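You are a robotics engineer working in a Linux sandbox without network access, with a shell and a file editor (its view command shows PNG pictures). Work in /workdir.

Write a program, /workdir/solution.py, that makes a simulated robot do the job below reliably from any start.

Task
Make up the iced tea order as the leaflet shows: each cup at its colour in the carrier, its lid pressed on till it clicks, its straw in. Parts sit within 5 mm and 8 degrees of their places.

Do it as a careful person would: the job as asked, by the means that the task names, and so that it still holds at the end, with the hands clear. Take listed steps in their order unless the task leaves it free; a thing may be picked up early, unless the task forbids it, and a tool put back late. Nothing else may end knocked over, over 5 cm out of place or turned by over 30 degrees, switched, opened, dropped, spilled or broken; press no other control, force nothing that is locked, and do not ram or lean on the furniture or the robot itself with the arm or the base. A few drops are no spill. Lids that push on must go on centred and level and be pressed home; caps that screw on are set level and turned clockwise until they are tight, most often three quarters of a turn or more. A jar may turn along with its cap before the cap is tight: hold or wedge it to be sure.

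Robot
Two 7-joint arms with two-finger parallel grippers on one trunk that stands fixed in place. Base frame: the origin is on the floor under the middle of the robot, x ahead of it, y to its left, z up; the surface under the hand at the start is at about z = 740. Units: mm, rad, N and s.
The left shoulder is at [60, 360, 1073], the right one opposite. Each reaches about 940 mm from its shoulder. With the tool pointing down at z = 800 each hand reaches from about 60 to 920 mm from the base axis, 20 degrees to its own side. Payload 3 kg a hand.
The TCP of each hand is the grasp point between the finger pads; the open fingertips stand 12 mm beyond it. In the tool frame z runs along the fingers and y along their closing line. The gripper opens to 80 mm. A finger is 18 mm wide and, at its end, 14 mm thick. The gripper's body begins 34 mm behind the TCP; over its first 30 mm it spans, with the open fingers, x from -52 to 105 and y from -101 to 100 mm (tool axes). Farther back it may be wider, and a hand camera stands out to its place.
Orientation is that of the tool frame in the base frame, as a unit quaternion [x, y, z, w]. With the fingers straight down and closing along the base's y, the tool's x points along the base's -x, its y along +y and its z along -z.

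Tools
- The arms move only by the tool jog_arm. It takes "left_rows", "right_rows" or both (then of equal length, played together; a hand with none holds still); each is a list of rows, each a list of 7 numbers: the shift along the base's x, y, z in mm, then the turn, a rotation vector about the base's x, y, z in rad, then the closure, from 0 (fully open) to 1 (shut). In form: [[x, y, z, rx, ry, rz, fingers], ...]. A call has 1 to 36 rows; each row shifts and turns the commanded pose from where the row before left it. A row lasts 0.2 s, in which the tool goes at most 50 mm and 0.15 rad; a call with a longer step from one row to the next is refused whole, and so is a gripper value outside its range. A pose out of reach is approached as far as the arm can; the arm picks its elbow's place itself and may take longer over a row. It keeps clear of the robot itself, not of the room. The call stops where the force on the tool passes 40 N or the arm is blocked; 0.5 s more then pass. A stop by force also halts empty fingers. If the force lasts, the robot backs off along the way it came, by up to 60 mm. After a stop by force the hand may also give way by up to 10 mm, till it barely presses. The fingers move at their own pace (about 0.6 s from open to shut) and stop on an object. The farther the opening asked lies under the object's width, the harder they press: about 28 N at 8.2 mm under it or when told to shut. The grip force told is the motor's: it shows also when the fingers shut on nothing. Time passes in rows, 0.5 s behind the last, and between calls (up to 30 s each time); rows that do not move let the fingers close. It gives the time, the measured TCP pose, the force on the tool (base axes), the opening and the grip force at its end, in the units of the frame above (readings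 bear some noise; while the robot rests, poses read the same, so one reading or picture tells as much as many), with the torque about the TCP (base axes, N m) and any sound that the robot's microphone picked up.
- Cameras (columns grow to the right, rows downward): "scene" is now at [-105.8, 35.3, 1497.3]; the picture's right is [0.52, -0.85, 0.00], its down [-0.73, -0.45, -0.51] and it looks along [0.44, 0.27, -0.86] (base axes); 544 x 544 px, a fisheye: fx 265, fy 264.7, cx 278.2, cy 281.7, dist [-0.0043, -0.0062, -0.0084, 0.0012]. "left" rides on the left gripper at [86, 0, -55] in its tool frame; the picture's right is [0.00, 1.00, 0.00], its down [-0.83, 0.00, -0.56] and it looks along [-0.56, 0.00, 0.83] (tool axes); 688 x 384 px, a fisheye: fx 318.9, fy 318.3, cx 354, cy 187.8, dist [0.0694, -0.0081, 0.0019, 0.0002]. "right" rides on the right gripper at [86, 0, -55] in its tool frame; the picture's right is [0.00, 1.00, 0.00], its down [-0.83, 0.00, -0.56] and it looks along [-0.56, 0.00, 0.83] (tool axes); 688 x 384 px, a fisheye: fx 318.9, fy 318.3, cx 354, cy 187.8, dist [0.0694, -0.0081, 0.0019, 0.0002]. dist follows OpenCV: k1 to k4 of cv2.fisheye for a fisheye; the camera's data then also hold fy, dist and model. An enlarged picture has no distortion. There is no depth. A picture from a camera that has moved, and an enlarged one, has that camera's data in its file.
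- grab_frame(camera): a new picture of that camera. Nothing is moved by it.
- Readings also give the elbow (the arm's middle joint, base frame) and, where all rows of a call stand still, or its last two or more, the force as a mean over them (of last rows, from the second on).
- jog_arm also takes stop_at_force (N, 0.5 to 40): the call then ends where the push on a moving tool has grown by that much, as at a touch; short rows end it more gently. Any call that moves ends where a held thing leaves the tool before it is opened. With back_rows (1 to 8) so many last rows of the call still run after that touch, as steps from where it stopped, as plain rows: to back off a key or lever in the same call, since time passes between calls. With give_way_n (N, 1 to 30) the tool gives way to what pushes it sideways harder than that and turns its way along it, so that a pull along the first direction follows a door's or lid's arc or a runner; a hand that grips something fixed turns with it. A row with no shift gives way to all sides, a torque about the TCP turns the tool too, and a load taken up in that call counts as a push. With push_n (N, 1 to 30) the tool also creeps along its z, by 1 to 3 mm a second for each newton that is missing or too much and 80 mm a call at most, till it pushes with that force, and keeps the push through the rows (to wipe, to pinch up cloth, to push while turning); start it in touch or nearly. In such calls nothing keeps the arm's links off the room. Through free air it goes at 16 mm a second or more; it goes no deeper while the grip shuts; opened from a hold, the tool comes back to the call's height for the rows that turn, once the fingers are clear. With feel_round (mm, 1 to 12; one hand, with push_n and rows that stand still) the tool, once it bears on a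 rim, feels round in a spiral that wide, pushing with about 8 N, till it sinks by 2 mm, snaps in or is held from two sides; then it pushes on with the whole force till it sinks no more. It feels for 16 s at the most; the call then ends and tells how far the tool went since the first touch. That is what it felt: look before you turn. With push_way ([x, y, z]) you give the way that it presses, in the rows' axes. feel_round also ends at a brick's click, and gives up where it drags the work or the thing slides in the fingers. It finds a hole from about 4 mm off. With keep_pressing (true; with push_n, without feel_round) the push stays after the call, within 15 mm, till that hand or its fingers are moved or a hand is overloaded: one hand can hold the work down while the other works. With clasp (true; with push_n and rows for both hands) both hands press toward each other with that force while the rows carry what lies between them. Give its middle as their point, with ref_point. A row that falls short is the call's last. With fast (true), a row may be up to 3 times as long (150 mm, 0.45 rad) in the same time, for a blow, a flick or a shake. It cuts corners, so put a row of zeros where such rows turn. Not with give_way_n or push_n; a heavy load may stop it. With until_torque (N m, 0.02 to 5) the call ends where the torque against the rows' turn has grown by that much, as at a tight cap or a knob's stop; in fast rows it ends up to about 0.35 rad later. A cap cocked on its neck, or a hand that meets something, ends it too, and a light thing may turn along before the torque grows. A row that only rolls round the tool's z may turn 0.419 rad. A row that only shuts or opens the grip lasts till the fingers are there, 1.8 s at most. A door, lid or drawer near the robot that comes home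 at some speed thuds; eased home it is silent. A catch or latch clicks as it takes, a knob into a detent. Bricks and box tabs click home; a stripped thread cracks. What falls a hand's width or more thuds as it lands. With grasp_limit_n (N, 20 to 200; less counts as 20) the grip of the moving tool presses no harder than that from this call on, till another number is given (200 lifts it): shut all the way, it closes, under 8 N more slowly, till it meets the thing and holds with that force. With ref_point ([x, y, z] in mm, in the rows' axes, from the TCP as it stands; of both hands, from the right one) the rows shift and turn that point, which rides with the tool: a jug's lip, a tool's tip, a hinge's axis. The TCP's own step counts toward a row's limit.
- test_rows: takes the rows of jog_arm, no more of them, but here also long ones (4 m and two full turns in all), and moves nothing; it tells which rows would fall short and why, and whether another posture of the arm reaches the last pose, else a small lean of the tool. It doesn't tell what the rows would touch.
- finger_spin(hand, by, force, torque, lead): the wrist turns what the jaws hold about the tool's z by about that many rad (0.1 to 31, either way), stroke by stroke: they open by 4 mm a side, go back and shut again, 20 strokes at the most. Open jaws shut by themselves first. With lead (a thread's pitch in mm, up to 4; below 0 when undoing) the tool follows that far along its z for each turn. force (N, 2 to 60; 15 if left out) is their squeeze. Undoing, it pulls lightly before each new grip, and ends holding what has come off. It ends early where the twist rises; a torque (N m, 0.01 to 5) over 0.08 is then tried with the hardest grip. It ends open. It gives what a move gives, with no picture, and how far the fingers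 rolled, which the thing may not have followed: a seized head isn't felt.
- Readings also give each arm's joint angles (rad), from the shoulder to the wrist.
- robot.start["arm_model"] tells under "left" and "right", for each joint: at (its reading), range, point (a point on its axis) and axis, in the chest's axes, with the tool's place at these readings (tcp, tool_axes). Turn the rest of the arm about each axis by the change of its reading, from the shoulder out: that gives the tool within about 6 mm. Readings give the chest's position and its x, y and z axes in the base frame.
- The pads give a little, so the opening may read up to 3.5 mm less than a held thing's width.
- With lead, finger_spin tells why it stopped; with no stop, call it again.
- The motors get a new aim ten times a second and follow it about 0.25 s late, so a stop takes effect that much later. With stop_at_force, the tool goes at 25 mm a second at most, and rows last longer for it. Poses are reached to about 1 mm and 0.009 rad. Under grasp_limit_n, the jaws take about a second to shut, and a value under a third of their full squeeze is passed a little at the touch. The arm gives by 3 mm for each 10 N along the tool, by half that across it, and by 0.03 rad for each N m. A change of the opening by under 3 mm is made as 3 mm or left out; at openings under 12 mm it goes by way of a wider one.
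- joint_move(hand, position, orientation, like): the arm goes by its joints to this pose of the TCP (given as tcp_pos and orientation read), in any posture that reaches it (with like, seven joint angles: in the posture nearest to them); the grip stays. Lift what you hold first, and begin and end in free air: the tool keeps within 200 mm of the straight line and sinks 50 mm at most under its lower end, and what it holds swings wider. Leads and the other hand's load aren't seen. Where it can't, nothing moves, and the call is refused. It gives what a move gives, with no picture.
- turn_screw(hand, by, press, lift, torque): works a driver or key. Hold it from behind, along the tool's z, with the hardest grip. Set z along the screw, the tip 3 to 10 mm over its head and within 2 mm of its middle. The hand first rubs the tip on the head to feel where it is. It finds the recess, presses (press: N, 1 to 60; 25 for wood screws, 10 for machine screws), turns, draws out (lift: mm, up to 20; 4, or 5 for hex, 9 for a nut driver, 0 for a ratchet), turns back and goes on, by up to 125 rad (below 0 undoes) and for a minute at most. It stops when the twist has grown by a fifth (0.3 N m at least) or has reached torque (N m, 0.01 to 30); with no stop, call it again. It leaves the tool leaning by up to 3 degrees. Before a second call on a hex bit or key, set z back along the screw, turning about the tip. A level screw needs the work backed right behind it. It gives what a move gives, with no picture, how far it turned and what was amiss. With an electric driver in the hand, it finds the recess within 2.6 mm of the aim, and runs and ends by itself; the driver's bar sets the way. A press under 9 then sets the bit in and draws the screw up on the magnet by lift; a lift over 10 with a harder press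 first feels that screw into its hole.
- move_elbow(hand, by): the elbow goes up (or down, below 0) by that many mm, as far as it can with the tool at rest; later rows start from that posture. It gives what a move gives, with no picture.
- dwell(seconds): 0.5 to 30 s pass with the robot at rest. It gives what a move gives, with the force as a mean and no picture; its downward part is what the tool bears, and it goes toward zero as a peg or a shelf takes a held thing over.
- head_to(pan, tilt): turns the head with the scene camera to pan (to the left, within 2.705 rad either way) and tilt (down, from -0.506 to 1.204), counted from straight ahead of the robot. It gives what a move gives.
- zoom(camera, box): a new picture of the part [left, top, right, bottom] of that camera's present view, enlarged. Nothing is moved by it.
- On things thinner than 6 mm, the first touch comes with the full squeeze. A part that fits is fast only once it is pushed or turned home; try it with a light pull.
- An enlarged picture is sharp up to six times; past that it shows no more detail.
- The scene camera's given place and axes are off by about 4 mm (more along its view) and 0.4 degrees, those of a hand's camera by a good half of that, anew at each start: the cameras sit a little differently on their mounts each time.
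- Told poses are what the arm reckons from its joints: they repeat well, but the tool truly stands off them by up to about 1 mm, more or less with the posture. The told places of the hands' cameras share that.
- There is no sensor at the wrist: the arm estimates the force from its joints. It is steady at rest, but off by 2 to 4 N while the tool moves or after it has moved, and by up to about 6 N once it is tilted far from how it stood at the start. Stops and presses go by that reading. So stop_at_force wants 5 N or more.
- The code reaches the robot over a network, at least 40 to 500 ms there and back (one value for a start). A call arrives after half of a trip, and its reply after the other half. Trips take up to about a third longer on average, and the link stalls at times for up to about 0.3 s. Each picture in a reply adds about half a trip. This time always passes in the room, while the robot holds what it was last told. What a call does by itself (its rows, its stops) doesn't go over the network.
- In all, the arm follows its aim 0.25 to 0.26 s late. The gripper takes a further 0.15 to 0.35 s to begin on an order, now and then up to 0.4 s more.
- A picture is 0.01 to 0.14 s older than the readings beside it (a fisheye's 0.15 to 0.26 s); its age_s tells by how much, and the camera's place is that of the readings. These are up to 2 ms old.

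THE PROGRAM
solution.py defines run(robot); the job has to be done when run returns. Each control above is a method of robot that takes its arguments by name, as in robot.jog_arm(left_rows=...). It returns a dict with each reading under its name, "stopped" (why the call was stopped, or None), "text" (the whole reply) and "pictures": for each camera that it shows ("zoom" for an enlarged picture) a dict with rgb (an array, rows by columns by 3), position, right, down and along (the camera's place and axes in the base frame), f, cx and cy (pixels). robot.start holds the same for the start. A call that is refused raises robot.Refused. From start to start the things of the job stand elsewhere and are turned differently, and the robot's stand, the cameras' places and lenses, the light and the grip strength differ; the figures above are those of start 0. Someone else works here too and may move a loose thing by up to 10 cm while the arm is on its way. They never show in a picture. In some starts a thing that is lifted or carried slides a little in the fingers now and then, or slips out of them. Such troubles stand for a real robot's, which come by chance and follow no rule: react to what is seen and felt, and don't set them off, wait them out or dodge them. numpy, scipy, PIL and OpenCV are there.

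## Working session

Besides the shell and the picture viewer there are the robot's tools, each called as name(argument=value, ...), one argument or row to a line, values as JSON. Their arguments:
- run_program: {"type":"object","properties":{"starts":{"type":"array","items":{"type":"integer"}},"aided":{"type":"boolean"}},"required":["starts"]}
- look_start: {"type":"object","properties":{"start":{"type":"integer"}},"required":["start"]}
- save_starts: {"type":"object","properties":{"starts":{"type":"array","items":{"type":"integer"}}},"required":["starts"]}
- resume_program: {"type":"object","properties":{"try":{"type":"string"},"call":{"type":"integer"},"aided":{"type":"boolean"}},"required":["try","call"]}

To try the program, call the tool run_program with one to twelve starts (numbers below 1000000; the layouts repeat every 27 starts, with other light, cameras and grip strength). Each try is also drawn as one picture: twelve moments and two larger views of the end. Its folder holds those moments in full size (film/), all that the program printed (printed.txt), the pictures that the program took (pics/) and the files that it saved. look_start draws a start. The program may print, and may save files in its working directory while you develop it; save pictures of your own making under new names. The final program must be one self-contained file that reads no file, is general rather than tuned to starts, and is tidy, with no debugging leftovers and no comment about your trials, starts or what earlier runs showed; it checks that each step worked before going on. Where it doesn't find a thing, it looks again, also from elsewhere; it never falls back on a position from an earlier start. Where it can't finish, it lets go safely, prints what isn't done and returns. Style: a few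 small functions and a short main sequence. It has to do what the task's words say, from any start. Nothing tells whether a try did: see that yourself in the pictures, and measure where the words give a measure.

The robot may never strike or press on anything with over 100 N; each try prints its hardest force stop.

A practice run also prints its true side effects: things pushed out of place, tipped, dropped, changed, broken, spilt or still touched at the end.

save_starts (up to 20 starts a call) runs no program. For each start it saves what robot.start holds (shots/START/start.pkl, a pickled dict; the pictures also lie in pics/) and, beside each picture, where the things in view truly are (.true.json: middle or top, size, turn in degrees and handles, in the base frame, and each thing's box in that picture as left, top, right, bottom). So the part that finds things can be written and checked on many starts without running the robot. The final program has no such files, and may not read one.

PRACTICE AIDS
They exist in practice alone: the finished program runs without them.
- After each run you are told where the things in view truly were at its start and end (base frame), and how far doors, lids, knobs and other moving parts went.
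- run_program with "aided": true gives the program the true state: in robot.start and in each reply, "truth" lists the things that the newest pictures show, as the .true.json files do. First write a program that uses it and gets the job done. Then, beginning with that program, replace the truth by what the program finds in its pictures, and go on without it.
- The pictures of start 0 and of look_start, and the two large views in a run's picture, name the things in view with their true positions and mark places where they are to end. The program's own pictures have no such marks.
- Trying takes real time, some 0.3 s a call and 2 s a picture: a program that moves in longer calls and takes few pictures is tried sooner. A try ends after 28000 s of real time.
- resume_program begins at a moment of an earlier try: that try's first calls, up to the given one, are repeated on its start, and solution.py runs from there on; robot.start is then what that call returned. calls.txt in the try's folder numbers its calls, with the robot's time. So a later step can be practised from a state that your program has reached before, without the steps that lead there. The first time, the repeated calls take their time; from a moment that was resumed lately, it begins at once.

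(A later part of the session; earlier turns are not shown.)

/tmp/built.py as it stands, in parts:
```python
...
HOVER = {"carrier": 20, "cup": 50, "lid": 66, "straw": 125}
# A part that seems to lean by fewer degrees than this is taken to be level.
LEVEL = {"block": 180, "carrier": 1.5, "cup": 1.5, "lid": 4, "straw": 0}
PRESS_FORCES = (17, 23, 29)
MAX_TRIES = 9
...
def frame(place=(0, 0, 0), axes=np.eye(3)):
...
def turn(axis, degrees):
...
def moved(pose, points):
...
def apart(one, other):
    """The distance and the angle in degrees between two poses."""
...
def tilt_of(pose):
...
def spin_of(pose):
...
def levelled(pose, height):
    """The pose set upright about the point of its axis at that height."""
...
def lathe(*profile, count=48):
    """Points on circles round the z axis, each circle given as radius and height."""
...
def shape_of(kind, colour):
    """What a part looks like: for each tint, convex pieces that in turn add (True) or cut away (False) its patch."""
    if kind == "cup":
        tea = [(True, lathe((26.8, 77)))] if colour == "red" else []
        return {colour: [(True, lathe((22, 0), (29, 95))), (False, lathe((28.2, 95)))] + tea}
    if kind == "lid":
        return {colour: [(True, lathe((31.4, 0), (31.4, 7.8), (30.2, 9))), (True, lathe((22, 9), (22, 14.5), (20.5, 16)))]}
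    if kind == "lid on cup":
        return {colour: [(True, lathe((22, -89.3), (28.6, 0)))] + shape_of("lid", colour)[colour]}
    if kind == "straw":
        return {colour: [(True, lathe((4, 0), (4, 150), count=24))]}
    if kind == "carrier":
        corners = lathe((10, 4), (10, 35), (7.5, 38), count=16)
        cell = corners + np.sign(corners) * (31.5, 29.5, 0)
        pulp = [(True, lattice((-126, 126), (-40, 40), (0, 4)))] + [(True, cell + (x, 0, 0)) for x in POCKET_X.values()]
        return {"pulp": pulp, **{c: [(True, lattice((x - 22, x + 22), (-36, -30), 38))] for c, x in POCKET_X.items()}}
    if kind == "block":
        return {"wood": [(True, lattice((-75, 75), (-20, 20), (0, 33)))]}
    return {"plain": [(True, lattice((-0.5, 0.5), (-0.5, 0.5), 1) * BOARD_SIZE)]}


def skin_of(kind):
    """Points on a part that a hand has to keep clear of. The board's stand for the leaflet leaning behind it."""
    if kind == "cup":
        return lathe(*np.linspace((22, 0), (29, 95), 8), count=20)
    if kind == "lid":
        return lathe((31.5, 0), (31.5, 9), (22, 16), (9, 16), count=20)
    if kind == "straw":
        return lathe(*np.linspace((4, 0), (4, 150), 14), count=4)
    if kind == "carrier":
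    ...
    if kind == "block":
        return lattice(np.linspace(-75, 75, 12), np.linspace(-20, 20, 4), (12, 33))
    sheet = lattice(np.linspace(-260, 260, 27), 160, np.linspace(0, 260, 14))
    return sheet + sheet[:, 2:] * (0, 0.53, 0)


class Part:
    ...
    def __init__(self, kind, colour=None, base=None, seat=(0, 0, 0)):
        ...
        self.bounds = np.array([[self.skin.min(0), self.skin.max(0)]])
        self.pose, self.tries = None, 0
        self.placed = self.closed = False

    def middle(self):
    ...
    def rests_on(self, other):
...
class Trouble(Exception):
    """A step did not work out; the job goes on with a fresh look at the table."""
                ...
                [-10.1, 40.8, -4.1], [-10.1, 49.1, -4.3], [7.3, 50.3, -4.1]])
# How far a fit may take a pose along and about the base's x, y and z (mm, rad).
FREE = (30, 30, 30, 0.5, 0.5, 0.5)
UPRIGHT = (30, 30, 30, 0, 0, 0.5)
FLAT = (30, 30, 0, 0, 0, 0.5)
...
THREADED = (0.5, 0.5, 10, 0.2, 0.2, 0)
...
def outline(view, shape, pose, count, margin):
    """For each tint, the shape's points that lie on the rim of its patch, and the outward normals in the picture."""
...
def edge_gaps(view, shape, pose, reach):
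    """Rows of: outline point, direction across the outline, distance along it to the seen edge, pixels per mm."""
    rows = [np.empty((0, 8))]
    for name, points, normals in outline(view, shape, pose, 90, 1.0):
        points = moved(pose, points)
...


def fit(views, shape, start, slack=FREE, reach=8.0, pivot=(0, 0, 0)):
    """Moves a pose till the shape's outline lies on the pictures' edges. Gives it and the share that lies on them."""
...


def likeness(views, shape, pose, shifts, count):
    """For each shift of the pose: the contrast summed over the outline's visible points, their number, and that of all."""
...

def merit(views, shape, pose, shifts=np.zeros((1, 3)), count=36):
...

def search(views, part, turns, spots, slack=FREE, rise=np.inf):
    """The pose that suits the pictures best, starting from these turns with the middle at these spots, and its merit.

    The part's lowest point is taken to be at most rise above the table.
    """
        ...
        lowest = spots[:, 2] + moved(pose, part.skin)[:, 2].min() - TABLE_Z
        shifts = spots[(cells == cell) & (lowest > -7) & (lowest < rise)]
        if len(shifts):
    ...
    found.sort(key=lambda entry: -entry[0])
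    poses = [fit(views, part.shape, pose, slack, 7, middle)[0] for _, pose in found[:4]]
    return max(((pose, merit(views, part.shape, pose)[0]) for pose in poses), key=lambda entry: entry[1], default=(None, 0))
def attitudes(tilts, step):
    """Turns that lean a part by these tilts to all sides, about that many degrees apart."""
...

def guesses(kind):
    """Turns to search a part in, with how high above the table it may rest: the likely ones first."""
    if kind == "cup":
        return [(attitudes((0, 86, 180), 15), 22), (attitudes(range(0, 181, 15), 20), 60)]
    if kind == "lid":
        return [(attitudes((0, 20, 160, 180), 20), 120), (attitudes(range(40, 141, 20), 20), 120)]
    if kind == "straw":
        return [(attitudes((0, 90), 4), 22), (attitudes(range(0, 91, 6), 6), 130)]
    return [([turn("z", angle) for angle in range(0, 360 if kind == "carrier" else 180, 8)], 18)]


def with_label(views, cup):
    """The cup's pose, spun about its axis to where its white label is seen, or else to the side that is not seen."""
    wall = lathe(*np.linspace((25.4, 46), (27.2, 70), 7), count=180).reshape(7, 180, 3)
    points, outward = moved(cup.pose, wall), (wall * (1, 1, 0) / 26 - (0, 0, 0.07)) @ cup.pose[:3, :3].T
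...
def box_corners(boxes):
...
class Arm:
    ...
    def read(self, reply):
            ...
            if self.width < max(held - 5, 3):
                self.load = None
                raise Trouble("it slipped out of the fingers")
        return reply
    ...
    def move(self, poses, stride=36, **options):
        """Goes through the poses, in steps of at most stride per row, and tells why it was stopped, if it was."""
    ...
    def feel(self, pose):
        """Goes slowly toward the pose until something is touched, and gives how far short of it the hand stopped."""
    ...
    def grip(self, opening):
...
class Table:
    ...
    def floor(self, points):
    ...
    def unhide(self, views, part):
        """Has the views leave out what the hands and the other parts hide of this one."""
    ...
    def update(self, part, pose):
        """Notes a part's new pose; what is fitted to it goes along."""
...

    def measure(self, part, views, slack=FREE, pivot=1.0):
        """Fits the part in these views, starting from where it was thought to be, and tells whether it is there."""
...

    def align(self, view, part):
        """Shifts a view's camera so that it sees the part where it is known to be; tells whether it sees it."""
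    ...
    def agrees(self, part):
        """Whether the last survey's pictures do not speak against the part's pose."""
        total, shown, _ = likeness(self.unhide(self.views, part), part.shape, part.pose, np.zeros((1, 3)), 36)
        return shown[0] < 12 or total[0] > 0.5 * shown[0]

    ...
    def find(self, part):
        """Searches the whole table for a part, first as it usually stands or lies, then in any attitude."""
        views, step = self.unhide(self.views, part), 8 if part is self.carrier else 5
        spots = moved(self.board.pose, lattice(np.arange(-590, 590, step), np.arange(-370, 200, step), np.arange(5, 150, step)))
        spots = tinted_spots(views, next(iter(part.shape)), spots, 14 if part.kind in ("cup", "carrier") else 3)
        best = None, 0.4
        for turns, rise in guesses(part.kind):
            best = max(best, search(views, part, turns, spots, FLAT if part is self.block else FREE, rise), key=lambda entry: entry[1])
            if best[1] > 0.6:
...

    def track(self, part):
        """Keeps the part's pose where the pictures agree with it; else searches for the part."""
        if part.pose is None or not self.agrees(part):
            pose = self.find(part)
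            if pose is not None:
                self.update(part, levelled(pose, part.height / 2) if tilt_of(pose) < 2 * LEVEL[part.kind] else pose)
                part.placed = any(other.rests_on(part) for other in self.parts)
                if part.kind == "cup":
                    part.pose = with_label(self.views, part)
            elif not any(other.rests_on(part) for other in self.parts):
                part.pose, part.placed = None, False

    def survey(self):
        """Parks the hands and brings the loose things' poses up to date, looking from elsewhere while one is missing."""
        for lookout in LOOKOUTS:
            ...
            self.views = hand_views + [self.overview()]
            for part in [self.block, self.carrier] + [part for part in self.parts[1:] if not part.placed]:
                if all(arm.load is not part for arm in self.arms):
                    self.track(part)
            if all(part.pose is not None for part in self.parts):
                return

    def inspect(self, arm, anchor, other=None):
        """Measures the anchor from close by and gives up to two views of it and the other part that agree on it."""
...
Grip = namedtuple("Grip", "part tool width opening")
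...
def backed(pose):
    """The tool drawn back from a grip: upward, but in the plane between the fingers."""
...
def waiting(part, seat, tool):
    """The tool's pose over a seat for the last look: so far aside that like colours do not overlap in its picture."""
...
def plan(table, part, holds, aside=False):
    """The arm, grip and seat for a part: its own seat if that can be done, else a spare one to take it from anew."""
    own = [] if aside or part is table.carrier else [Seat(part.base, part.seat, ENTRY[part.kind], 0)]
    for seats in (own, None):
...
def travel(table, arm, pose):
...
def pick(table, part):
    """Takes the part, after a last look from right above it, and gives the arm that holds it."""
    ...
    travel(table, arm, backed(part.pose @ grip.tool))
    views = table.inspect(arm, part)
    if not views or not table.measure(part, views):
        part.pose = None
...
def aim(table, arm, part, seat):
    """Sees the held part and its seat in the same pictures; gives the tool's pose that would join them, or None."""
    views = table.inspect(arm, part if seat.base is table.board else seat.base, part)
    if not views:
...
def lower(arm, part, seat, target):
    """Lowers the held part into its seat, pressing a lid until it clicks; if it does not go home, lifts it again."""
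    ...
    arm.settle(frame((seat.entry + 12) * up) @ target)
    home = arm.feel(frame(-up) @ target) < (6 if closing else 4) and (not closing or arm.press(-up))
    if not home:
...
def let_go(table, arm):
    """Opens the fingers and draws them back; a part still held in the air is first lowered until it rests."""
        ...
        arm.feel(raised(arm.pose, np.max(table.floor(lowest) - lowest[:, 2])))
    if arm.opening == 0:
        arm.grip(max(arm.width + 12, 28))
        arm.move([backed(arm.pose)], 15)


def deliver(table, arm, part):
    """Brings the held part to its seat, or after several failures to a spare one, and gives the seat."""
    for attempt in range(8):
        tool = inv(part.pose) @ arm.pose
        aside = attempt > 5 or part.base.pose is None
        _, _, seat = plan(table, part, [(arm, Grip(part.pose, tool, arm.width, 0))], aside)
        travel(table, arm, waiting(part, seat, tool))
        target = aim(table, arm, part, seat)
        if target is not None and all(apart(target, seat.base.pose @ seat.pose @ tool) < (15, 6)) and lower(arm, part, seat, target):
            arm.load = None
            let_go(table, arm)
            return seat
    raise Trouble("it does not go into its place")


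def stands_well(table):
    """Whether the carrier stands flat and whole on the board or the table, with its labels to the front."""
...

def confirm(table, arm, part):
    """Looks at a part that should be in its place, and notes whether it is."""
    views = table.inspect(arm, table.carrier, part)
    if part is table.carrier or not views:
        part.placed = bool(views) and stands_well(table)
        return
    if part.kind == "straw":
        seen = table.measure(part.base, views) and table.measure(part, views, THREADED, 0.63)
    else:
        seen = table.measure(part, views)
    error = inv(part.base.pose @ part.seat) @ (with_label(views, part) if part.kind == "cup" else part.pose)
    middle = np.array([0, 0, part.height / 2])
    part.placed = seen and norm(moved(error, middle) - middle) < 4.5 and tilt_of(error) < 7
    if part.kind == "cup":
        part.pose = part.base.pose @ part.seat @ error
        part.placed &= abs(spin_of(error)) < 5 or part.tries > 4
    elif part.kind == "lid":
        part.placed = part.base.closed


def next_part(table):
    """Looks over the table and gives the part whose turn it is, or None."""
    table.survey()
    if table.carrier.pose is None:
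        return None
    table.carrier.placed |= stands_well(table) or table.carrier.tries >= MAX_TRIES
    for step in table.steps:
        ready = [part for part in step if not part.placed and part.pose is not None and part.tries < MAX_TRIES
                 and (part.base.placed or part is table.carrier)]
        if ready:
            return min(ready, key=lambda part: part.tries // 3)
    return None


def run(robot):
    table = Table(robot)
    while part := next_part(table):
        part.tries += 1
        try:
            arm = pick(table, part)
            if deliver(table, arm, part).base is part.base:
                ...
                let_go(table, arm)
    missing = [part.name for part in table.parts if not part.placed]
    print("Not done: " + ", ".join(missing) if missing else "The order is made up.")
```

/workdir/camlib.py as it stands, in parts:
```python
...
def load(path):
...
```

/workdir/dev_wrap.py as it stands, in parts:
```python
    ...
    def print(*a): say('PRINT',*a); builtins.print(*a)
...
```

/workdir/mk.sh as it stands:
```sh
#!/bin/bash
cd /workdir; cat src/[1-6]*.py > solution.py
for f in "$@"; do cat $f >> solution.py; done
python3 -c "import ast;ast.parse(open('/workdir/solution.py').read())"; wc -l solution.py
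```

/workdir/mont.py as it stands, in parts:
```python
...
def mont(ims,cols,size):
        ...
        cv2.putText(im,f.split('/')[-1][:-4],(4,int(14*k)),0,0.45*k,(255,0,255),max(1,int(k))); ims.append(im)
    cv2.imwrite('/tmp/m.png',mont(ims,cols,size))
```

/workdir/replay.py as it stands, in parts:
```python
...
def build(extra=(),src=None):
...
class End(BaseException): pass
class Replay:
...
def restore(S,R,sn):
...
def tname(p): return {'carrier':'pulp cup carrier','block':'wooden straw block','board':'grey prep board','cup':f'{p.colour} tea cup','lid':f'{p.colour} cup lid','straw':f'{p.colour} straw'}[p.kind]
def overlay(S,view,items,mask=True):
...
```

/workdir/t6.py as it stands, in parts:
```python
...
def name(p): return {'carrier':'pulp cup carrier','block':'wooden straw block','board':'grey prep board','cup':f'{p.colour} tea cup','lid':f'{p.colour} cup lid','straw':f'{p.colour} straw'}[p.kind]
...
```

```bash
cd /workdir && cat > ed.py <<'EOF'
import glob
def path(n): return glob.glob(f'/workdir/src/{n}_*.py')[0] if isinstance(n,int) else n
def sub(n,a,b):
    p=path(n); s=open(p).read(); assert s.count(a)==1,(p,s.count(a),a); open(p,'w').write(s.replace(a,b))
def span(n,a,z,b):
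    p=path(n); s=open(p).read(); i=s.index(a); j=s.index(z,i+1) if z else len(s); open(p,'w').write(s[:i]+b+s[j:])
EOF
python3 - <<'EOF'
from ed import *
span(1,'# A part that seems to lean','PRESS_FORCES','')
sub(1,'lathe((26.8, 77))','lathe((26.3, 75.5))')
sub(1,'[(True, lathe((22, 0), (29, 95))), (False, lathe((28.2, 95)))]','[(True, lathe((21.8, 0), (28.9, 95))), (False, lathe((27.8, 95)))]')
sub(1,'lathe((22, -89.3), (28.6, 0))','lathe((21.8, -89.3), (28.5, 0))')
sub(1,'''        self.pose, self.tries = None, 0
''','''        self.freedom = np.array([1, 1, 1, 1, 1, colour is None])
        self.pose, self.tries = None, 0
''')
sub(2,"# How far a fit may take a pose along and about the base's x, y and z (mm, rad).","# How far a fit may take a pose along the base's x, y and z (mm) and about its own (rad).")
span(2,'def fit(','def likeness(','''def fit(views, shape, start, slack, reach=8.0, pivot=(0, 0, 0)):
    """Moves a pose till the shape's outline lies on the pictures' edges. Gives it and the share that lies on them.

    Colours bleed, so each picture's edges are allowed to lie about a pixel inward or outward all round.
    """
    pose, change, pivot = start, np.zeros(6 + len(views)), moved(start, pivot)
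    stiffness = 1 / np.r_[np.maximum(slack, 1e-6), np.ones(len(views))] ** 2
    for width in np.geomspace(reach, 1.2, 3 + int(min(reach, 8))):
        rows = [edge_gaps(view, shape, pose, width) for view in views]
        rows = np.c_[np.vstack(rows), np.repeat(np.eye(len(views)), [len(some) for some in rows], axis=0)]
        seen = rows[np.isfinite(rows[:, 6])]
        gaps, spread = seen[:, 6], np.maximum(width / 4, 0.7 / seen[:, 7])
        levers = np.cross(seen[:, :3] - pivot - change[:3], seen[:, 3:6]) @ start[:3, :3]
        slope, step = np.c_[seen[:, 3:6], levers, seen[:, 8:] / seen[:, 7:8]], 0 * change
        for _ in range(4):
            weighted = slope.T / (3 * spread * (1 + ((gaps - slope @ step) / (2 * spread)) ** 2)) ** 2
            step = np.linalg.solve(weighted @ slope + np.diag(stiffness), weighted @ gaps - stiffness * change)
        change[:6] += step[:6]
        pose = frame(pivot + change[:3], Rotation.from_rotvec(start[:3, :3] @ change[3:6]).as_matrix()) @ frame(-pivot) @ start
    return pose, np.sum(np.abs(gaps - slope @ step) < np.maximum(0.7, 1.5 / seen[:, 7])) / max(len(rows), 20)


''')
sub(2,'outline(view, shape, pose, 90, 1.0)','outline(view, shape, pose, 90, 2.5)')
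sub(2,'''def search(views, part, turns, spots, slack=FREE, rise=np.inf):''','''def search(views, part, turns, spots, slack, rise=(-7, 20)):''')
sub(2,"The part's lowest point is taken to be at most rise above the table.","The height of the part's lowest point over the table is taken to lie within rise.")
sub(2,'(lowest > -7) & (lowest < rise)','(lowest > rise[0]) & (lowest < rise[1])')
sub(2,'pose, slack, 7, middle)','pose, slack * part.freedom, 7, middle)')
span(2,'def guesses(','def with_label(','''def guesses(kind):
    """Turns to search a part in, with the slack and rise for the search: the likely ones first."""
    if kind == "cup":
        return [(attitudes((0, 86), 15), FREE, (-7, 22)), (attitudes(range(0, 181, 15), 20), FREE, (-7, 60))]
    if kind == "lid":
        return [(attitudes((0, 20), 20), FREE, (-7, 130)), (attitudes((40, 60, 80), 20), FREE, (-7, 120))]
    if kind == "straw":
        return [(attitudes((0, 90), 4), FREE, (-7, 22)), (attitudes(range(0, 91, 6), 6), FREE, (-7, 130))]
    if kind == "block":
        return [([turn("z", angle) for angle in range(0, 180, 6)], FLAT, (10, 14))]
    return [([turn("z", angle) for angle in range(0, 360, 8)], FREE, (-4, 17))]


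''')
sub(3,'''                self.load = None
                raise''','''                self.load = load.pose = None
                raise''')
span(4,'    def measure(','    def align(','''    def measure(self, part, views, slack=FREE, pivot=0.9):
        """Fits the part in these views, level if that suits them as well, and tells whether it is there."""
        views, height = self.unhide(views, part), pivot * part.height
        pose, share = fit(views, part.shape, part.pose, (FLAT if part.placed else slack) * part.freedom, 8, (0, 0, height))
        if slack is FREE and not part.placed and tilt_of(pose) < 10:
            level, even = fit(views, part.shape, levelled(pose, height), UPRIGHT * part.freedom, 3, (0, 0, height))
            if even > share - 0.05:
                pose, share = level, even
        if share > 0.55:
            self.update(part, pose)
        return share > 0.55

''')
sub(4,'shown[0] < 12 or','shown[0] < 8 or')
sub(4,'np.arange(5, 150, step)','np.arange(3.5, 150, step)')
sub(4,'14 if part.kind in ("cup", "carrier") else 3','14 if part.kind == "cup" else step - 2')
sub(4,'''        for turns, rise in guesses(part.kind):
            best = max(best, search(views, part, turns, spots, FLAT if part is self.block else FREE, rise), key=lambda entry: entry[1])''',
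'''        for turns, slack, rise in guesses(part.kind):
            best = max(best, search(views, part, turns, spots, slack, rise), key=lambda entry: entry[1])''')
span(4,'    def track(','    def survey(','''    def track(self, part):
        """Searches for a part unless it is seen where it was. One that is in its place has to be seen elsewhere."""
        if part.pose is not None and self.agrees(part):
            return
        pose = self.find(part)
        if pose is None:
            part.pose = part.pose if part.placed else None
        elif not part.placed or part is self.carrier or norm(moved(pose, (0, 0, part.height / 2)) - part.middle()) > 10:
            self.update(part, levelled(pose, part.height / 2) if tilt_of(pose) < (8 if part.kind == "lid" else 3) else pose)
            part.placed = any(other.rests_on(part) for other in self.parts)
            if part.kind == "cup":
                part.pose = with_label(self.views, part)

''')
sub(4,'''            for part in [self.block, self.carrier] + [part for part in self.parts[1:] if not part.placed]:
                if all(arm.load is not part for arm in self.arms):
                    self.track(part)
''','''            self.track(self.block)
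            for part in [self.carrier] + sorted(self.parts[1:], key=lambda part: part.placed):
                if not (part.closed or part.base.closed or any(arm.load is part for arm in self.arms)):
                    self.track(part)
''')
span(4,'    def inspect(',None,'''    def inspect(self, arm, part, anchor=None):
        """Close views of a part: that hand's, and with an anchor a second one, made to agree with the first on it.

        There are none where the anchor is not seen.
        """
        points = np.vstack([moved(each.pose, box_corners(each.bounds + [[-15], [15]])[0]) for each in (part, anchor or part)])
        views = [arm.look(points)]
        if anchor is None:
            return views
        sightings = int(self.measure(anchor, views))
        for look in (self.arms[arm is self.arms[0]].watch, self.gaze):
            if sightings < 2 and self.align(view := look(points), anchor):
                views, sightings = views + [view], sightings + 1
        return views if sightings else []


''')
sub(6,'''    views = table.inspect(arm, part)
''','''    views = table.inspect(arm, part, table.carrier if part.kind == "straw" else part if tilt_of(part.pose) > 1 else None)
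''')
sub(6,'table.inspect(arm, part if seat.base is table.board else seat.base, part)','table.inspect(arm, part, None if seat.base is table.board else seat.base)')
sub(6,'arm.feel(frame(-up) @ target) < (6 if closing else 4)','arm.feel(frame(-1.5 * up) @ target) < (6 if closing else 4.5)')
span(6,'def deliver(','def stands_well(','''def deliver(table, arm, part):
    """Brings the held part to its seat, or after several failures to a spare one."""
    for attempt in range(8):
        tool = inv(part.pose) @ arm.pose
        _, _, seat = plan(table, part, [(arm, Grip(part.pose, tool, arm.width, 0))], attempt > 5)
        travel(table, arm, waiting(part, seat, tool))
        target = aim(table, arm, part, seat)
        if target is not None and all(apart(target, seat.base.pose @ seat.pose @ tool) < (15, 8)) and lower(arm, part, seat, target):
            arm.load = None
            return
    raise Trouble("it does not go into its place")


''')
span(6,'def confirm(','def next_part(','''def confirm(table, arm, part):
    """Looks at the place where a part belongs, and notes whether it sits there."""
    if part is table.carrier:
        part.placed = table.measure(part, table.inspect(arm, part)) and stands_well(table)
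        return
    part.pose = part.base.pose @ part.seat
    views = table.inspect(arm, part, part.base if part.kind == "straw" else table.carrier)
    seen = bool(views) and table.measure(part, views, *((THREADED, 0.63) if part.kind == "straw" else ()))
    if not seen and not part.base.closed:
        part.pose = None
        return
    if part.kind == "cup":
        part.pose = with_label(views, part)
    error = inv(part.base.pose @ part.seat) @ part.pose
    sits = norm(levelled(error, part.height / 2)[:3, 3]) < 4 and tilt_of(error) < 7
    part.placed = part.base.closed if part.kind == "lid" else sits and (abs(spin_of(error)) < 5 or part.tries > 4)
    if part.placed and part.kind != "straw":
        part.pose = part.base.pose @ part.seat @ frame(moved(error, (0, 0, part.height)) * (1, 1, 0))


def bring(table, part):
    """One try at putting a part in its place; the hands are empty afterwards."""
    part.tries += 1
    try:
        deliver(table, pick(table, part), part)
    except (Trouble, table.robot.Refused) as trouble:
        print(f"{part.name}: {trouble}")
    for arm in table.arms:
        if arm.opening == 0:
            let_go(table, arm)
            if part.base.placed and norm((part.base.pose @ part.seat - arm.pose)[:2, 3]) < 20:
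                confirm(table, arm, part)


''')
sub(6,'''    if part is table.carrier:
        part.placed = table.measure(part, table.inspect(arm, part)) and stands_well(table)
        return
''','')
sub(6,'''    if arm.opening == 0:
        arm.grip(max(arm.width + 12, 28))
        arm.move([backed(arm.pose)], 15)
''','''    arm.grip(max(arm.width + 12, 28))
    arm.move([backed(arm.pose)], 18)
''')
span(6,'        part.tries += 1\n        try:\n            arm = pick','    missing =','        bring(table, part)\n')
sub(6,'''    table.carrier.placed |= stands_well(table) or table.carrier.tries >= MAX_TRIES
''','''    if stands_well(table):
        table.carrier.pose[2, 3] = table.floor(table.carrier.middle())
    table.carrier.placed |= stands_well(table) or table.carrier.tries >= MAX_TRIES
''')
sub(5,'own = [] if aside or part is table.carrier else','own = [] if aside or not part.base.placed else')
EOF
cat > t10.py <<'EOF'
# re-measure every close look of a run with the present code, starting from the truth (+ offset)
from replay import *
S=build(); d=sys.argv[1]; R=Replay(d); SN=pickle.load(open(d+'/snaps.pkl','rb')); old='012_' in d
np.set_printoptions(precision=1,suppress=True,linewidth=200)
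_fit=S.fit; sh=[]
def fit(*a,**k):
    r=_fit(*a,**k); sh.append(round(float(r[1]),2)); return r
S.fit=fit
for sn in SN:
    if sn['what']!='inspect' or sn['at']>int(sys.argv[2]): continue
    t=restore(S,R,sn); a=[t.by[x] for x in sn['args']]
    if old: a=[a[0],a[-1],a[1]]
    T=dict(sn['truth']); T.update({x['name']:x for x in R.log[sn['at']][2]['truth']})
    for p in t.parts:
        if p.placed and p.kind!='straw':
            c=T[tname(p)]; p.pose=S.frame((c['centre'][0]+1,c['centre'][1]-1,{'carrier':752,'cup':756,'lid':845.3}[p.kind]))@S.turn('z',c['yaw'])
    sh.clear(); views=t.inspect(*a); sh.append('|'); ok=views and t.measure(a[1],views)
    e=lambda p:f"{p.name} {p.middle()-T[tname(p)]['centre']} t{S.tilt_of(p.pose):.1f}/{T[tname(p)]['tilt']}"
    print(sn['at']+1,'held' if a[0].load else '',e(a[1]),'' if ok else 'FAIL',';',e(a[2]) if a[2] is not a[1] else '',*sh)
EOF
python3 t10.py runs/012_start21 380
```

```text
17  carrier [0.3 0.  0.4] t5.5/5  ;  0.97 0.51 0.79 | 0.92 0.29
25 held carrier [0.4 0.5 0.7] t0.0/0  ;  0.89 0.87 0.86 | 0.89 0.89
32  carrier [-0.7  0.1  0.8] t0.0/0  ;  0.96 0.99 0.92 | 0.94 0.95
43  red cup [ 0.1  0.  -0.1] t0.0/0  ;  0.97 0.97 0.97 | 0.97 0.97
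61  red cup [-0.4  0.5 -0.4] t0.0/0  ;  0.97 0.97 0.96 | 0.98 0.97
69 held red cup [ 0.1  0.4 -0.3] t0.9/0  ; carrier [-0.6  0.1 -0. ] t0.0/0 0.98 0.92 | 0.82 0.71
77  red cup [ 0.3  0.1 -0.3] t0.0/0  ; carrier [-0.8 -0.3 -0. ] t0.0/0 0.96 0.85 | 0.89 0.88
88  green cup [-1.1  0.3 -0.9] t0.0/0  ;  0.98 0.98 0.94 | 0.96 0.96
97 held green cup [-1.8  0.3 -0.3] t0.7/0  ; carrier [-1.5 -0.2 -0. ] t0.0/0 0.83 0.81 | 0.74 0.69
104  green cup [-1.3  0.4 -0.3] t0.0/0  ; carrier [-1.3 -0.5  0. ] t0.0/0 0.9 0.82 | 0.84 0.86
115  yellow cup [-1.1 -1.5 -0.9] t0.0/0  ;  0.98 0.98 0.83 | 0.95 0.93
126  yellow cup [-1.  -1.1 -0.9] t0.0/0  ;  1.0 1.0 0.85 | 0.97 0.95
137  yellow cup [-1.2 -1.4 -1. ] t0.0/0  ;  1.0 1.0 0.86 | 0.98 0.96
148  yellow cup [-1.  -1.3 -0.9] t0.0/0  ;  1.0 1.0 0.82 | 0.97 0.93
156 held yellow cup [-0.5  0.5  0.1] t0.0/0  ; carrier [-0.5 -1.6  0. ] t0.0/0 0.91 0.94 | 0.77 0.77
161 held yellow cup [-0.1  0.8  0.2] t0.0/0  ; carrier [-0.4 -1.6  0. ] t0.0/0 0.96 0.8 | 0.69 0.7
168  yellow cup [-0.   0.2 -0.5] t0.0/0  ; carrier [-0.5 -1.2  0. ] t0.0/0 0.96 0.81 | 0.92 0.9
179  yellow cup [0.1 0.3 0.5] t0.0/0  ;  0.98 0.97 0.96 | 0.97 0.97
187 held yellow cup [ 0.1  1.2 -0.7] t0.5/0  ; carrier [ 0.5  0.2 -0. ] t0.0/0 0.89 0.86 | 0.79 0.69
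194  yellow cup [ 0.6  1.1 -0.8] t0.0/0  ; carrier [0.6 0.5 0. ] t0.0/0 0.88 0.9 | 0.95 0.95
214  green lid [0.7 0.5 0.2] t0.0/0  ;  0.98 0.98 0.93 | 0.95 0.95
230  green lid [0.9 1.  0.4] t0.0/0  ;  0.97 0.98 0.96 | 0.96 0.97
240 held green lid [-0.   0.9 -0.2] t0.0/0  ; green cup [ 0.   0.6 -0.5] t0.0/0 0.91 0.77 | 0.99 0.99
249  green lid [-0.   0.3  0.2] t0.0/0  ; carrier [0.1 0.2 0. ] t0.0/0 0.9 0.88 | 0.93 0.92
260  yellow lid [0.5 1.  0.1] t0.0/0  ;  1.0 1.0 0.98 | 0.99 0.99
271  yellow lid [0.3 0.8 0. ] t0.0/0  ;  1.0 1.0 0.96 | 0.98 0.98
280 held yellow lid [-0.   0.4 -0.4] t0.0/0  ; yellow cup [-0.5  0.7 -0.5] t0.0/0 0.92 0.95 | 1.0 1.0
288  yellow lid [ 0.5  0.6 -0.3] t0.0/0  ; carrier [ 0.8  0.8 -0. ] t0.0/0 0.88 0.78 | 0.95 0.95
317  green straw [ 3.3 -3.5 -5.4] t0.0/0  ;  1.0 1.0 0.97 | 1.0 1.0
326 held green straw [-0.4  0.2  0. ] t2.6/3  ; green lid [-0.4  0.1  0.3] t0.0/0 0.97 0.84 | 1.0 0.57
331 held green straw [-0.4  0.4  0.8] t4.9/5  ; green lid [ 0.  -0.2  0.3] t0.0/0 1.0 0.84 | 1.0 0.54
336 held green straw [-0.6  0.5  0.4] t7.2/7  ; green lid [-0.1  0.1  0.3] t0.0/0 0.93 0.84 | 1.0 0.23
344  green straw [-1.5 -2.1  0.6] t6.5/5  ; carrier [ 0.1 -0.1  0. ] t0.0/0 0.83 0.84 | 1.0 0.78
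355  yellow straw [ 1.2 -0.7 -1.8] t0.0/0  ;  1.0 1.0 0.96 | 0.99 0.98
365 held yellow straw [-1.4  0.9  0.7] t0.0/0  ; yellow lid [-0.6 -0.   0.3] t0.0/0 0.94 0.87 | 0.99 0.98
370 held yellow straw [-0.7  1.   1.1] t6.8/7  ; yellow lid [-0.2 -0.1  0.3] t0.0/0 0.82 0.87 | 1.0 0.2
375 held yellow straw [-0.6  0.1  0.6] t10.4/11  ; yellow lid [-0.   0.   0.3] t0.0/0 0.8 0.87 | 0.99
```

```bash
cd /workdir && python3 t6.py 3 | tail -3; ./mk.sh dev_wrap.py
```

```text
  green straw   left  take h-45 l6 c19/22 set h-30 l6 c27/32 cpu 1.4
  yellow straw  left  take h-15 l0 c76/57 set h-15 l0 c28/24 cpu 1.5
The order is made up.
1091 solution.py
```

run_program(
  starts=[0,2,8,23],
  aided=true,
)

```text
start 0: the program ran to its end; ended at 19 s after 12 calls; force stops 0; side effects: none; picture: runs/013_start0/film.png
truly, at the start (base frame, mm): pulp cup carrier middle [599.0, 148.0, 770.0], turned -41.0 degrees; yellow tea cup middle [810.0, 340.0, 800.0], turned -90.0 degrees; yellow straw middle [815.0, 140.0, 832.0], turned -90.0 degrees; green tea cup middle [779.0, 591.0, 765.0], turned -23.0 degrees; green straw middle [815.0, 90.0, 832.0], turned -90.0 degrees; red tea cup middle [539.0, 365.0, 765.0], turned 92.0 degrees; red straw middle [815.0, 190.0, 832.0], turned -90.0 degrees; yellow cup lid middle [785.0, -166.0, 760.0], turned -96.0 degrees; green cup lid middle [857.0, -48.0, 760.0], turned 61.0 degrees; red cup lid middle [716.0, -36.0, 760.0], turned 87.0 degrees; grey prep board middle [740.0, 140.0, 746.0], turned -90.0 degrees; wooden straw block middle [815.0, 140.0, 768.0], turned -90.0 degrees
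truly, at the end (base frame, mm): pulp cup carrier middle [599.0, 148.0, 770.0], turned -41.0 degrees; yellow tea cup middle [810.0, 340.0, 800.0], turned -90.0 degrees; yellow straw middle [815.0, 140.0, 832.0], turned -90.0 degrees; green tea cup middle [779.0, 591.0, 765.0], turned -23.0 degrees; green straw middle [815.0, 90.0, 832.0], turned -90.0 degrees; red tea cup middle [539.0, 365.0, 765.0], turned 92.0 degrees; red straw middle [815.0, 190.0, 832.0], turned -90.0 degrees; yellow cup lid middle [785.0, -166.0, 760.0], turned -96.0 degrees; green cup lid middle [857.0, -48.0, 760.0], turned 61.0 degrees; red cup lid middle [716.0, -36.0, 760.0], turned 87.0 degrees
Not done: carrier, red cup, green cup, yellow cup, red lid, green lid, yellow lid, red straw, green straw, yellow straw
calls 12 cpu 1

start 2: the program ran to its end; ended at 20 s after 12 calls; force stops 0; side effects: none; picture: runs/013_start2/film.png
truly, at the start (base frame, mm): pulp cup carrier middle [549.0, -39.0, 770.0], turned 83.0 degrees; yellow tea cup middle [804.0, 151.0, 800.0], turned -79.0 degrees; yellow straw middle [760.0, -20.0, 832.0], turned -92.0 degrees; green tea cup middle [694.0, 317.0, 800.0], turned 37.0 degrees; green straw middle [758.0, -70.0, 832.0], turned -92.0 degrees; red tea cup middle [600.0, 157.0, 800.0], turned -137.0 degrees; red straw middle [761.0, 30.0, 832.0], turned -92.0 degrees; yellow cup lid middle [687.0, -352.0, 760.0], turned -169.0 degrees; green cup lid middle [720.0, -153.0, 760.0], turned 87.0 degrees; red cup lid middle [619.0, -216.0, 760.0], turned -92.0 degrees; grey prep board middle [685.0, -18.0, 746.0], turned -92.0 degrees; wooden straw block middle [760.0, -20.0, 768.0], turned -92.0 degrees; cucumber round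 middle [839.0, -260.0, 1466.0], turned -86.0 degrees; cucumber round middle [839.0, -350.0, 1466.0], turned -89.0 degrees; cherry tomato middle [839.0, -165.0, 1473.0], turned -90.0 degrees
truly, at the end (base frame, mm): pulp cup carrier middle [549.0, -39.0, 770.0], turned 83.0 degrees; yellow tea cup middle [804.0, 151.0, 800.0], turned -79.0 degrees; yellow straw middle [760.0, -20.0, 832.0], turned -92.0 degrees; green tea cup middle [694.0, 317.0, 800.0], turned 37.0 degrees; green straw middle [758.0, -70.0, 832.0], turned -92.0 degrees; red tea cup middle [600.0, 157.0, 800.0], turned -137.0 degrees; red straw middle [761.0, 30.0, 832.0], turned -92.0 degrees; yellow cup lid middle [687.0, -352.0, 760.0], turned -169.0 degrees; green cup lid middle [720.0, -153.0, 760.0], turned 87.0 degrees; red cup lid middle [619.0, -216.0, 760.0], turned -92.0 degrees
Not done: carrier, red cup, green cup, yellow cup, red lid, green lid, yellow lid, red straw, green straw, yellow straw
calls 12 cpu 1

start 8: the program ran to its end; ended at 19 s after 12 calls; force stops 0; side effects: none; picture: runs/013_start8/film.png
truly, at the start (base frame, mm): pulp cup carrier middle [641.0, 164.0, 771.0], turned -80.0 degrees; yellow tea cup middle [854.0, 316.0, 800.0], turned 35.0 degrees; yellow straw middle [815.0, 140.0, 832.0], turned -90.0 degrees; green tea cup middle [789.0, 482.0, 800.0], turned -144.0 degrees; green straw middle [815.0, 90.0, 832.0], turned -90.0 degrees; red tea cup middle [544.0, 370.0, 765.0], turned 89.0 degrees; red straw middle [815.0, 190.0, 832.0], turned -90.0 degrees; yellow cup lid middle [780.0, -142.0, 760.0], turned 12.0 degrees; green cup lid middle [811.0, -48.0, 760.0], turned -169.0 degrees; red cup lid middle [653.0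, -95.0, 760.0], turned -13.0 degrees; grey prep board middle [740.0, 140.0, 746.0], turned -90.0 degrees
truly, at the end (base frame, mm): pulp cup carrier middle [641.0, 164.0, 771.0], turned -80.0 degrees; yellow tea cup middle [854.0, 316.0, 800.0], turned 35.0 degrees; yellow straw middle [815.0, 140.0, 832.0], turned -90.0 degrees; green tea cup middle [789.0, 482.0, 800.0], turned -144.0 degrees; green straw middle [815.0, 90.0, 832.0], turned -90.0 degrees; red tea cup middle [544.0, 370.0, 765.0], turned 89.0 degrees; red straw middle [815.0, 190.0, 832.0], turned -90.0 degrees; yellow cup lid middle [780.0, -142.0, 760.0], turned 12.0 degrees; green cup lid middle [811.0, -48.0, 760.0], turned -169.0 degrees; red cup lid middle [653.0, -95.0, 760.0], turned -13.0 degrees
Not done: carrier, red cup, green cup, yellow cup, red lid, green lid, yellow lid, red straw, green straw, yellow straw
calls 12 cpu 1

start 23: the program ran to its end; ended at 19 s after 12 calls; force stops 0; side effects: none; picture: runs/013_start23/film.png
truly, at the start (base frame, mm): pulp cup carrier middle [576.0, 130.0, 771.0], turned 128.0 degrees; yellow tea cup middle [789.0, 288.0, 800.0], turned 20.0 degrees; yellow straw middle [765.0, 128.0, 832.0], turned -90.0 degrees; green tea cup middle [717.0, 396.0, 800.0], turned 59.0 degrees; green straw middle [765.0, 78.0, 832.0], turned -90.0 degrees; red tea cup middle [605.0, 351.0, 800.0], turned 135.0 degrees; red straw middle [765.0, 178.0, 832.0], turned -90.0 degrees; yellow cup lid middle [688.0, -222.0, 760.0], turned -70.0 degrees; green cup lid middle [777.0, -31.0, 760.0], turned 168.0 degrees; red cup lid middle [552.0, -100.0, 758.0], turned 51.0 degrees; grey prep board middle [690.0, 128.0, 746.0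], turned -90.0 degrees; wooden straw block middle [765.0, 128.0, 768.0], turned -90.0 degrees
truly, at the end (base frame, mm): pulp cup carrier middle [576.0, 130.0, 771.0], turned 128.0 degrees; yellow tea cup middle [789.0, 288.0, 800.0], turned 20.0 degrees; yellow straw middle [765.0, 128.0, 832.0], turned -90.0 degrees; green tea cup middle [717.0, 396.0, 800.0], turned 59.0 degrees; green straw middle [765.0, 78.0, 832.0], turned -90.0 degrees; red tea cup middle [605.0, 351.0, 800.0], turned 135.0 degrees; red straw middle [765.0, 178.0, 832.0], turned -90.0 degrees; yellow cup lid middle [688.0, -222.0, 760.0], turned -70.0 degrees; green cup lid middle [777.0, -31.0, 760.0], turned 168.0 degrees; red cup lid middle [552.0, -100.0, 758.0], turned 51.0 degrees
Not done: carrier, red cup, green cup, yellow cup, red lid, green lid, yellow lid, red straw, green straw, yellow straw
calls 12 cpu 1
```

```bash
cd /workdir && python3 - <<'EOF'
from ed import *
sub(1,'(12, 33))','(0, 16, 33))')
EOF
cat > t11.py <<'EOF'
# redo the k-th survey of runs with the present code
from replay import *
import time
S=build(); np.set_printoptions(precision=1,suppress=True,linewidth=200)
for a in sys.argv[1:]:
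    d,_,k=a.partition(':'); R=Replay(d); sn=[s for s in pickle.load(open(d+'/snaps.pkl','rb')) if s['what']=='survey' and s['at']>=int(k or 0)][0]
    t=restore(S,R,sn); t.park=lambda *a:None
    for m,kk,r in R.log[sn['at']:]:
        if m=='zoom' and kk['camera']!='scene': break
        if m=='jog_arm':
            for arm in t.arms: arm.read(r)
    t0=time.process_time()
    try: t.survey()
    except End: pass
    T=dict(sn['truth'])
    for m,kk,r in R.log[sn['at']:R.i]: T.update({x['name']:x for x in r.get('truth',[])})
    print(a,f'cpu {time.process_time()-t0:.0f}')
    for p in [t.board,t.block]+t.parts:
        c=T.get(tname(p))
        if p.pose is not None: print('  ',p.name.ljust(13),p.middle()-(c['centre'] if c else 0),f"t{S.tilt_of(p.pose):.0f}/{c and c['tilt']} s{S.spin_of(p.pose):.0f}/{c and c['yaw']}",f'{S.merit(t.unhide(t.views,p),p.shape,p.pose)[0]:.2f}' if t.views else '')
        elif t.views: print('  ',p.name,None)
EOF
python3 t11.py runs/013_start{0,2,8,23} runs/012_start21 runs/012_start21:410; ./mk.sh dev_wrap.py
```

```text
runs/013_start0 cpu 0
   board         [12.   3.7  0. ] t0/0 s-91/-90.0 
runs/013_start2 cpu 0
   board         [-4.3  1.7  0. ] t0/0 s-90/-92.0 
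runs/013_start8 cpu 0
   board         [18.4 -3.1  0. ] t0/0 s-90/-90.0 
runs/013_start23 cpu 0
   board         [-14.9   3.4  -0. ] t0/0 s-89/-90.0 
runs/012_start21 cpu 23
   board         [-3.1 -0.4  0. ] t0/0 s-88/-89.0 0.91
   block         [0.3 1.  0.5] t0/0 s92/-89.0 0.67
   carrier       [ 1.3 -2.7 -3.8] t5/5 s164/164.0 0.57
   red cup       [-2.1  1.3 -5.4] t0/0 s154/159.0 0.76
   green cup     [-3.  -0.4 -4.5] t4/0 s-98/-95.0 0.65
   yellow cup    [-0.5  0.2 -1. ] t0/0 s60/67.0 0.81
   red lid       [ 0.8 -1.3 -4.5] t15/21 s-154/107.0 0.69
   green lid     [ 1.2 -0.7  0.2] t0/0 s103/93.0 0.93
   yellow lid    [0.4 0.2 0.5] t0/0 s103/-95.0 0.95
   red straw     [ -1.8   1.9 -25.5] t0/0 s0/-89.0 0.86
   green straw   [-0.4  1.6 -6.6] t0/0 s-0/-89.0 0.86
   yellow straw  [-1.1  1.6 -6.9] t0/0 s-0/-89.0 0.82
runs/012_start21:410 cpu 3
   board         [-1.7 -0.5  0. ] t0/0 s-88/-89.0 0.96
   block         [ 12.1  15.4 -14. ] t0/0 s92/-89.0 0.55
   carrier       [0.  0.2 1.2] t0/0 s-88/-88.0 0.59
   red cup       [-1.3 -0.5  1. ] t2/0 s-87/-88.0 0.64
   green cup     [-1.1 -0.3 -0.1] t0/0 s-82/-87.0 0.00
   yellow cup    [ 0.5  0.2 -0.8] t0/0 s-85/-89.0 0.04
   red lid       [  4.2   0.2 -10.3] t161/21 s24/107.0 0.79
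   green lid     [-0.1  0.   1.7] t0/0 s16/118.0 0.88
   yellow lid    [0.9 0.3 8.8] t13/0 s22/-55.0 0.49
   red straw     [-0.3  1.5  2.5] t1/0 s7/-89.0 0.84
   green straw   [ 1.  -1.3  1.3] t4/5 s88/-67.0 0.42
   yellow straw  [-0.1  1.4  1.7] t75/105 s63/-7.0 0.94
1091 solution.py
```

```bash
cd /workdir && cat > t12.py <<'EOF'
from replay import *
from mont import mont
S=build(); np.set_printoptions(precision=1,suppress=True,linewidth=200); ims=[]
for d in sys.argv[1:]:
    R=Replay(d); sn=pickle.load(open(d+'/snaps.pkl','rb'))[0]
    t=restore(S,R,sn); t.park=lambda *a:None
    for m,kk,r in R.log:
        if m=='zoom' and kk['camera']!='scene': break
        if m=='jog_arm':
            for arm in t.arms: arm.read(r)
    def stop(p): raise End()
    t.track=stop
    try: t.survey()
    except End: pass
    T=dict(sn['truth'])
    for m,kk,r in R.log[:R.i]: T.update({x['name']:x for x in r.get('truth',[])})
    print(d,'board',t.board.middle()-T['grey prep board']['centre'],round(S.spin_of(t.board.pose)-T['grey prep board']['yaw'],1))
    for v in t.views:
        out=[]
        for p in t.parts[1:7]:
            c=T[tname(p)]
            if c['tilt']==0:
                P=S.frame(np.subtract(c['centre'],(0,0,p.height/2))); t.unhide([v],p); Q,sh=S.fit([v],p.shape,P,(20,20,0,0,0,0),12); out.append((Q-P)[:2,3] if sh>.5 else '-')
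        print('  ',*out); ims.append(overlay(S,v,[(t.board.shape,t.board.pose)]))
cv2.imwrite('/tmp/m.png',mont(ims[:3],3,600))
EOF
python3 t12.py runs/012_start21
```

```text
runs/012_start21 board [-3.1 -0.4  0. ] 0.7
   [0.6 0.4] [-0.6  1.1] [ 0.8 -0.3] [ 3.2 -1.4] [ 2.7 -0.8]
   [-6.2 -8.8] [-8.1 -8.3] [-6.  -4.4] [-2.3 -0.8] [-1.1  0.5]
   [-3.3  1.1] [-2.6  2.6] [-1.1  1.1] [ 2.  -0.3] [ 1.4 -0.9]
```

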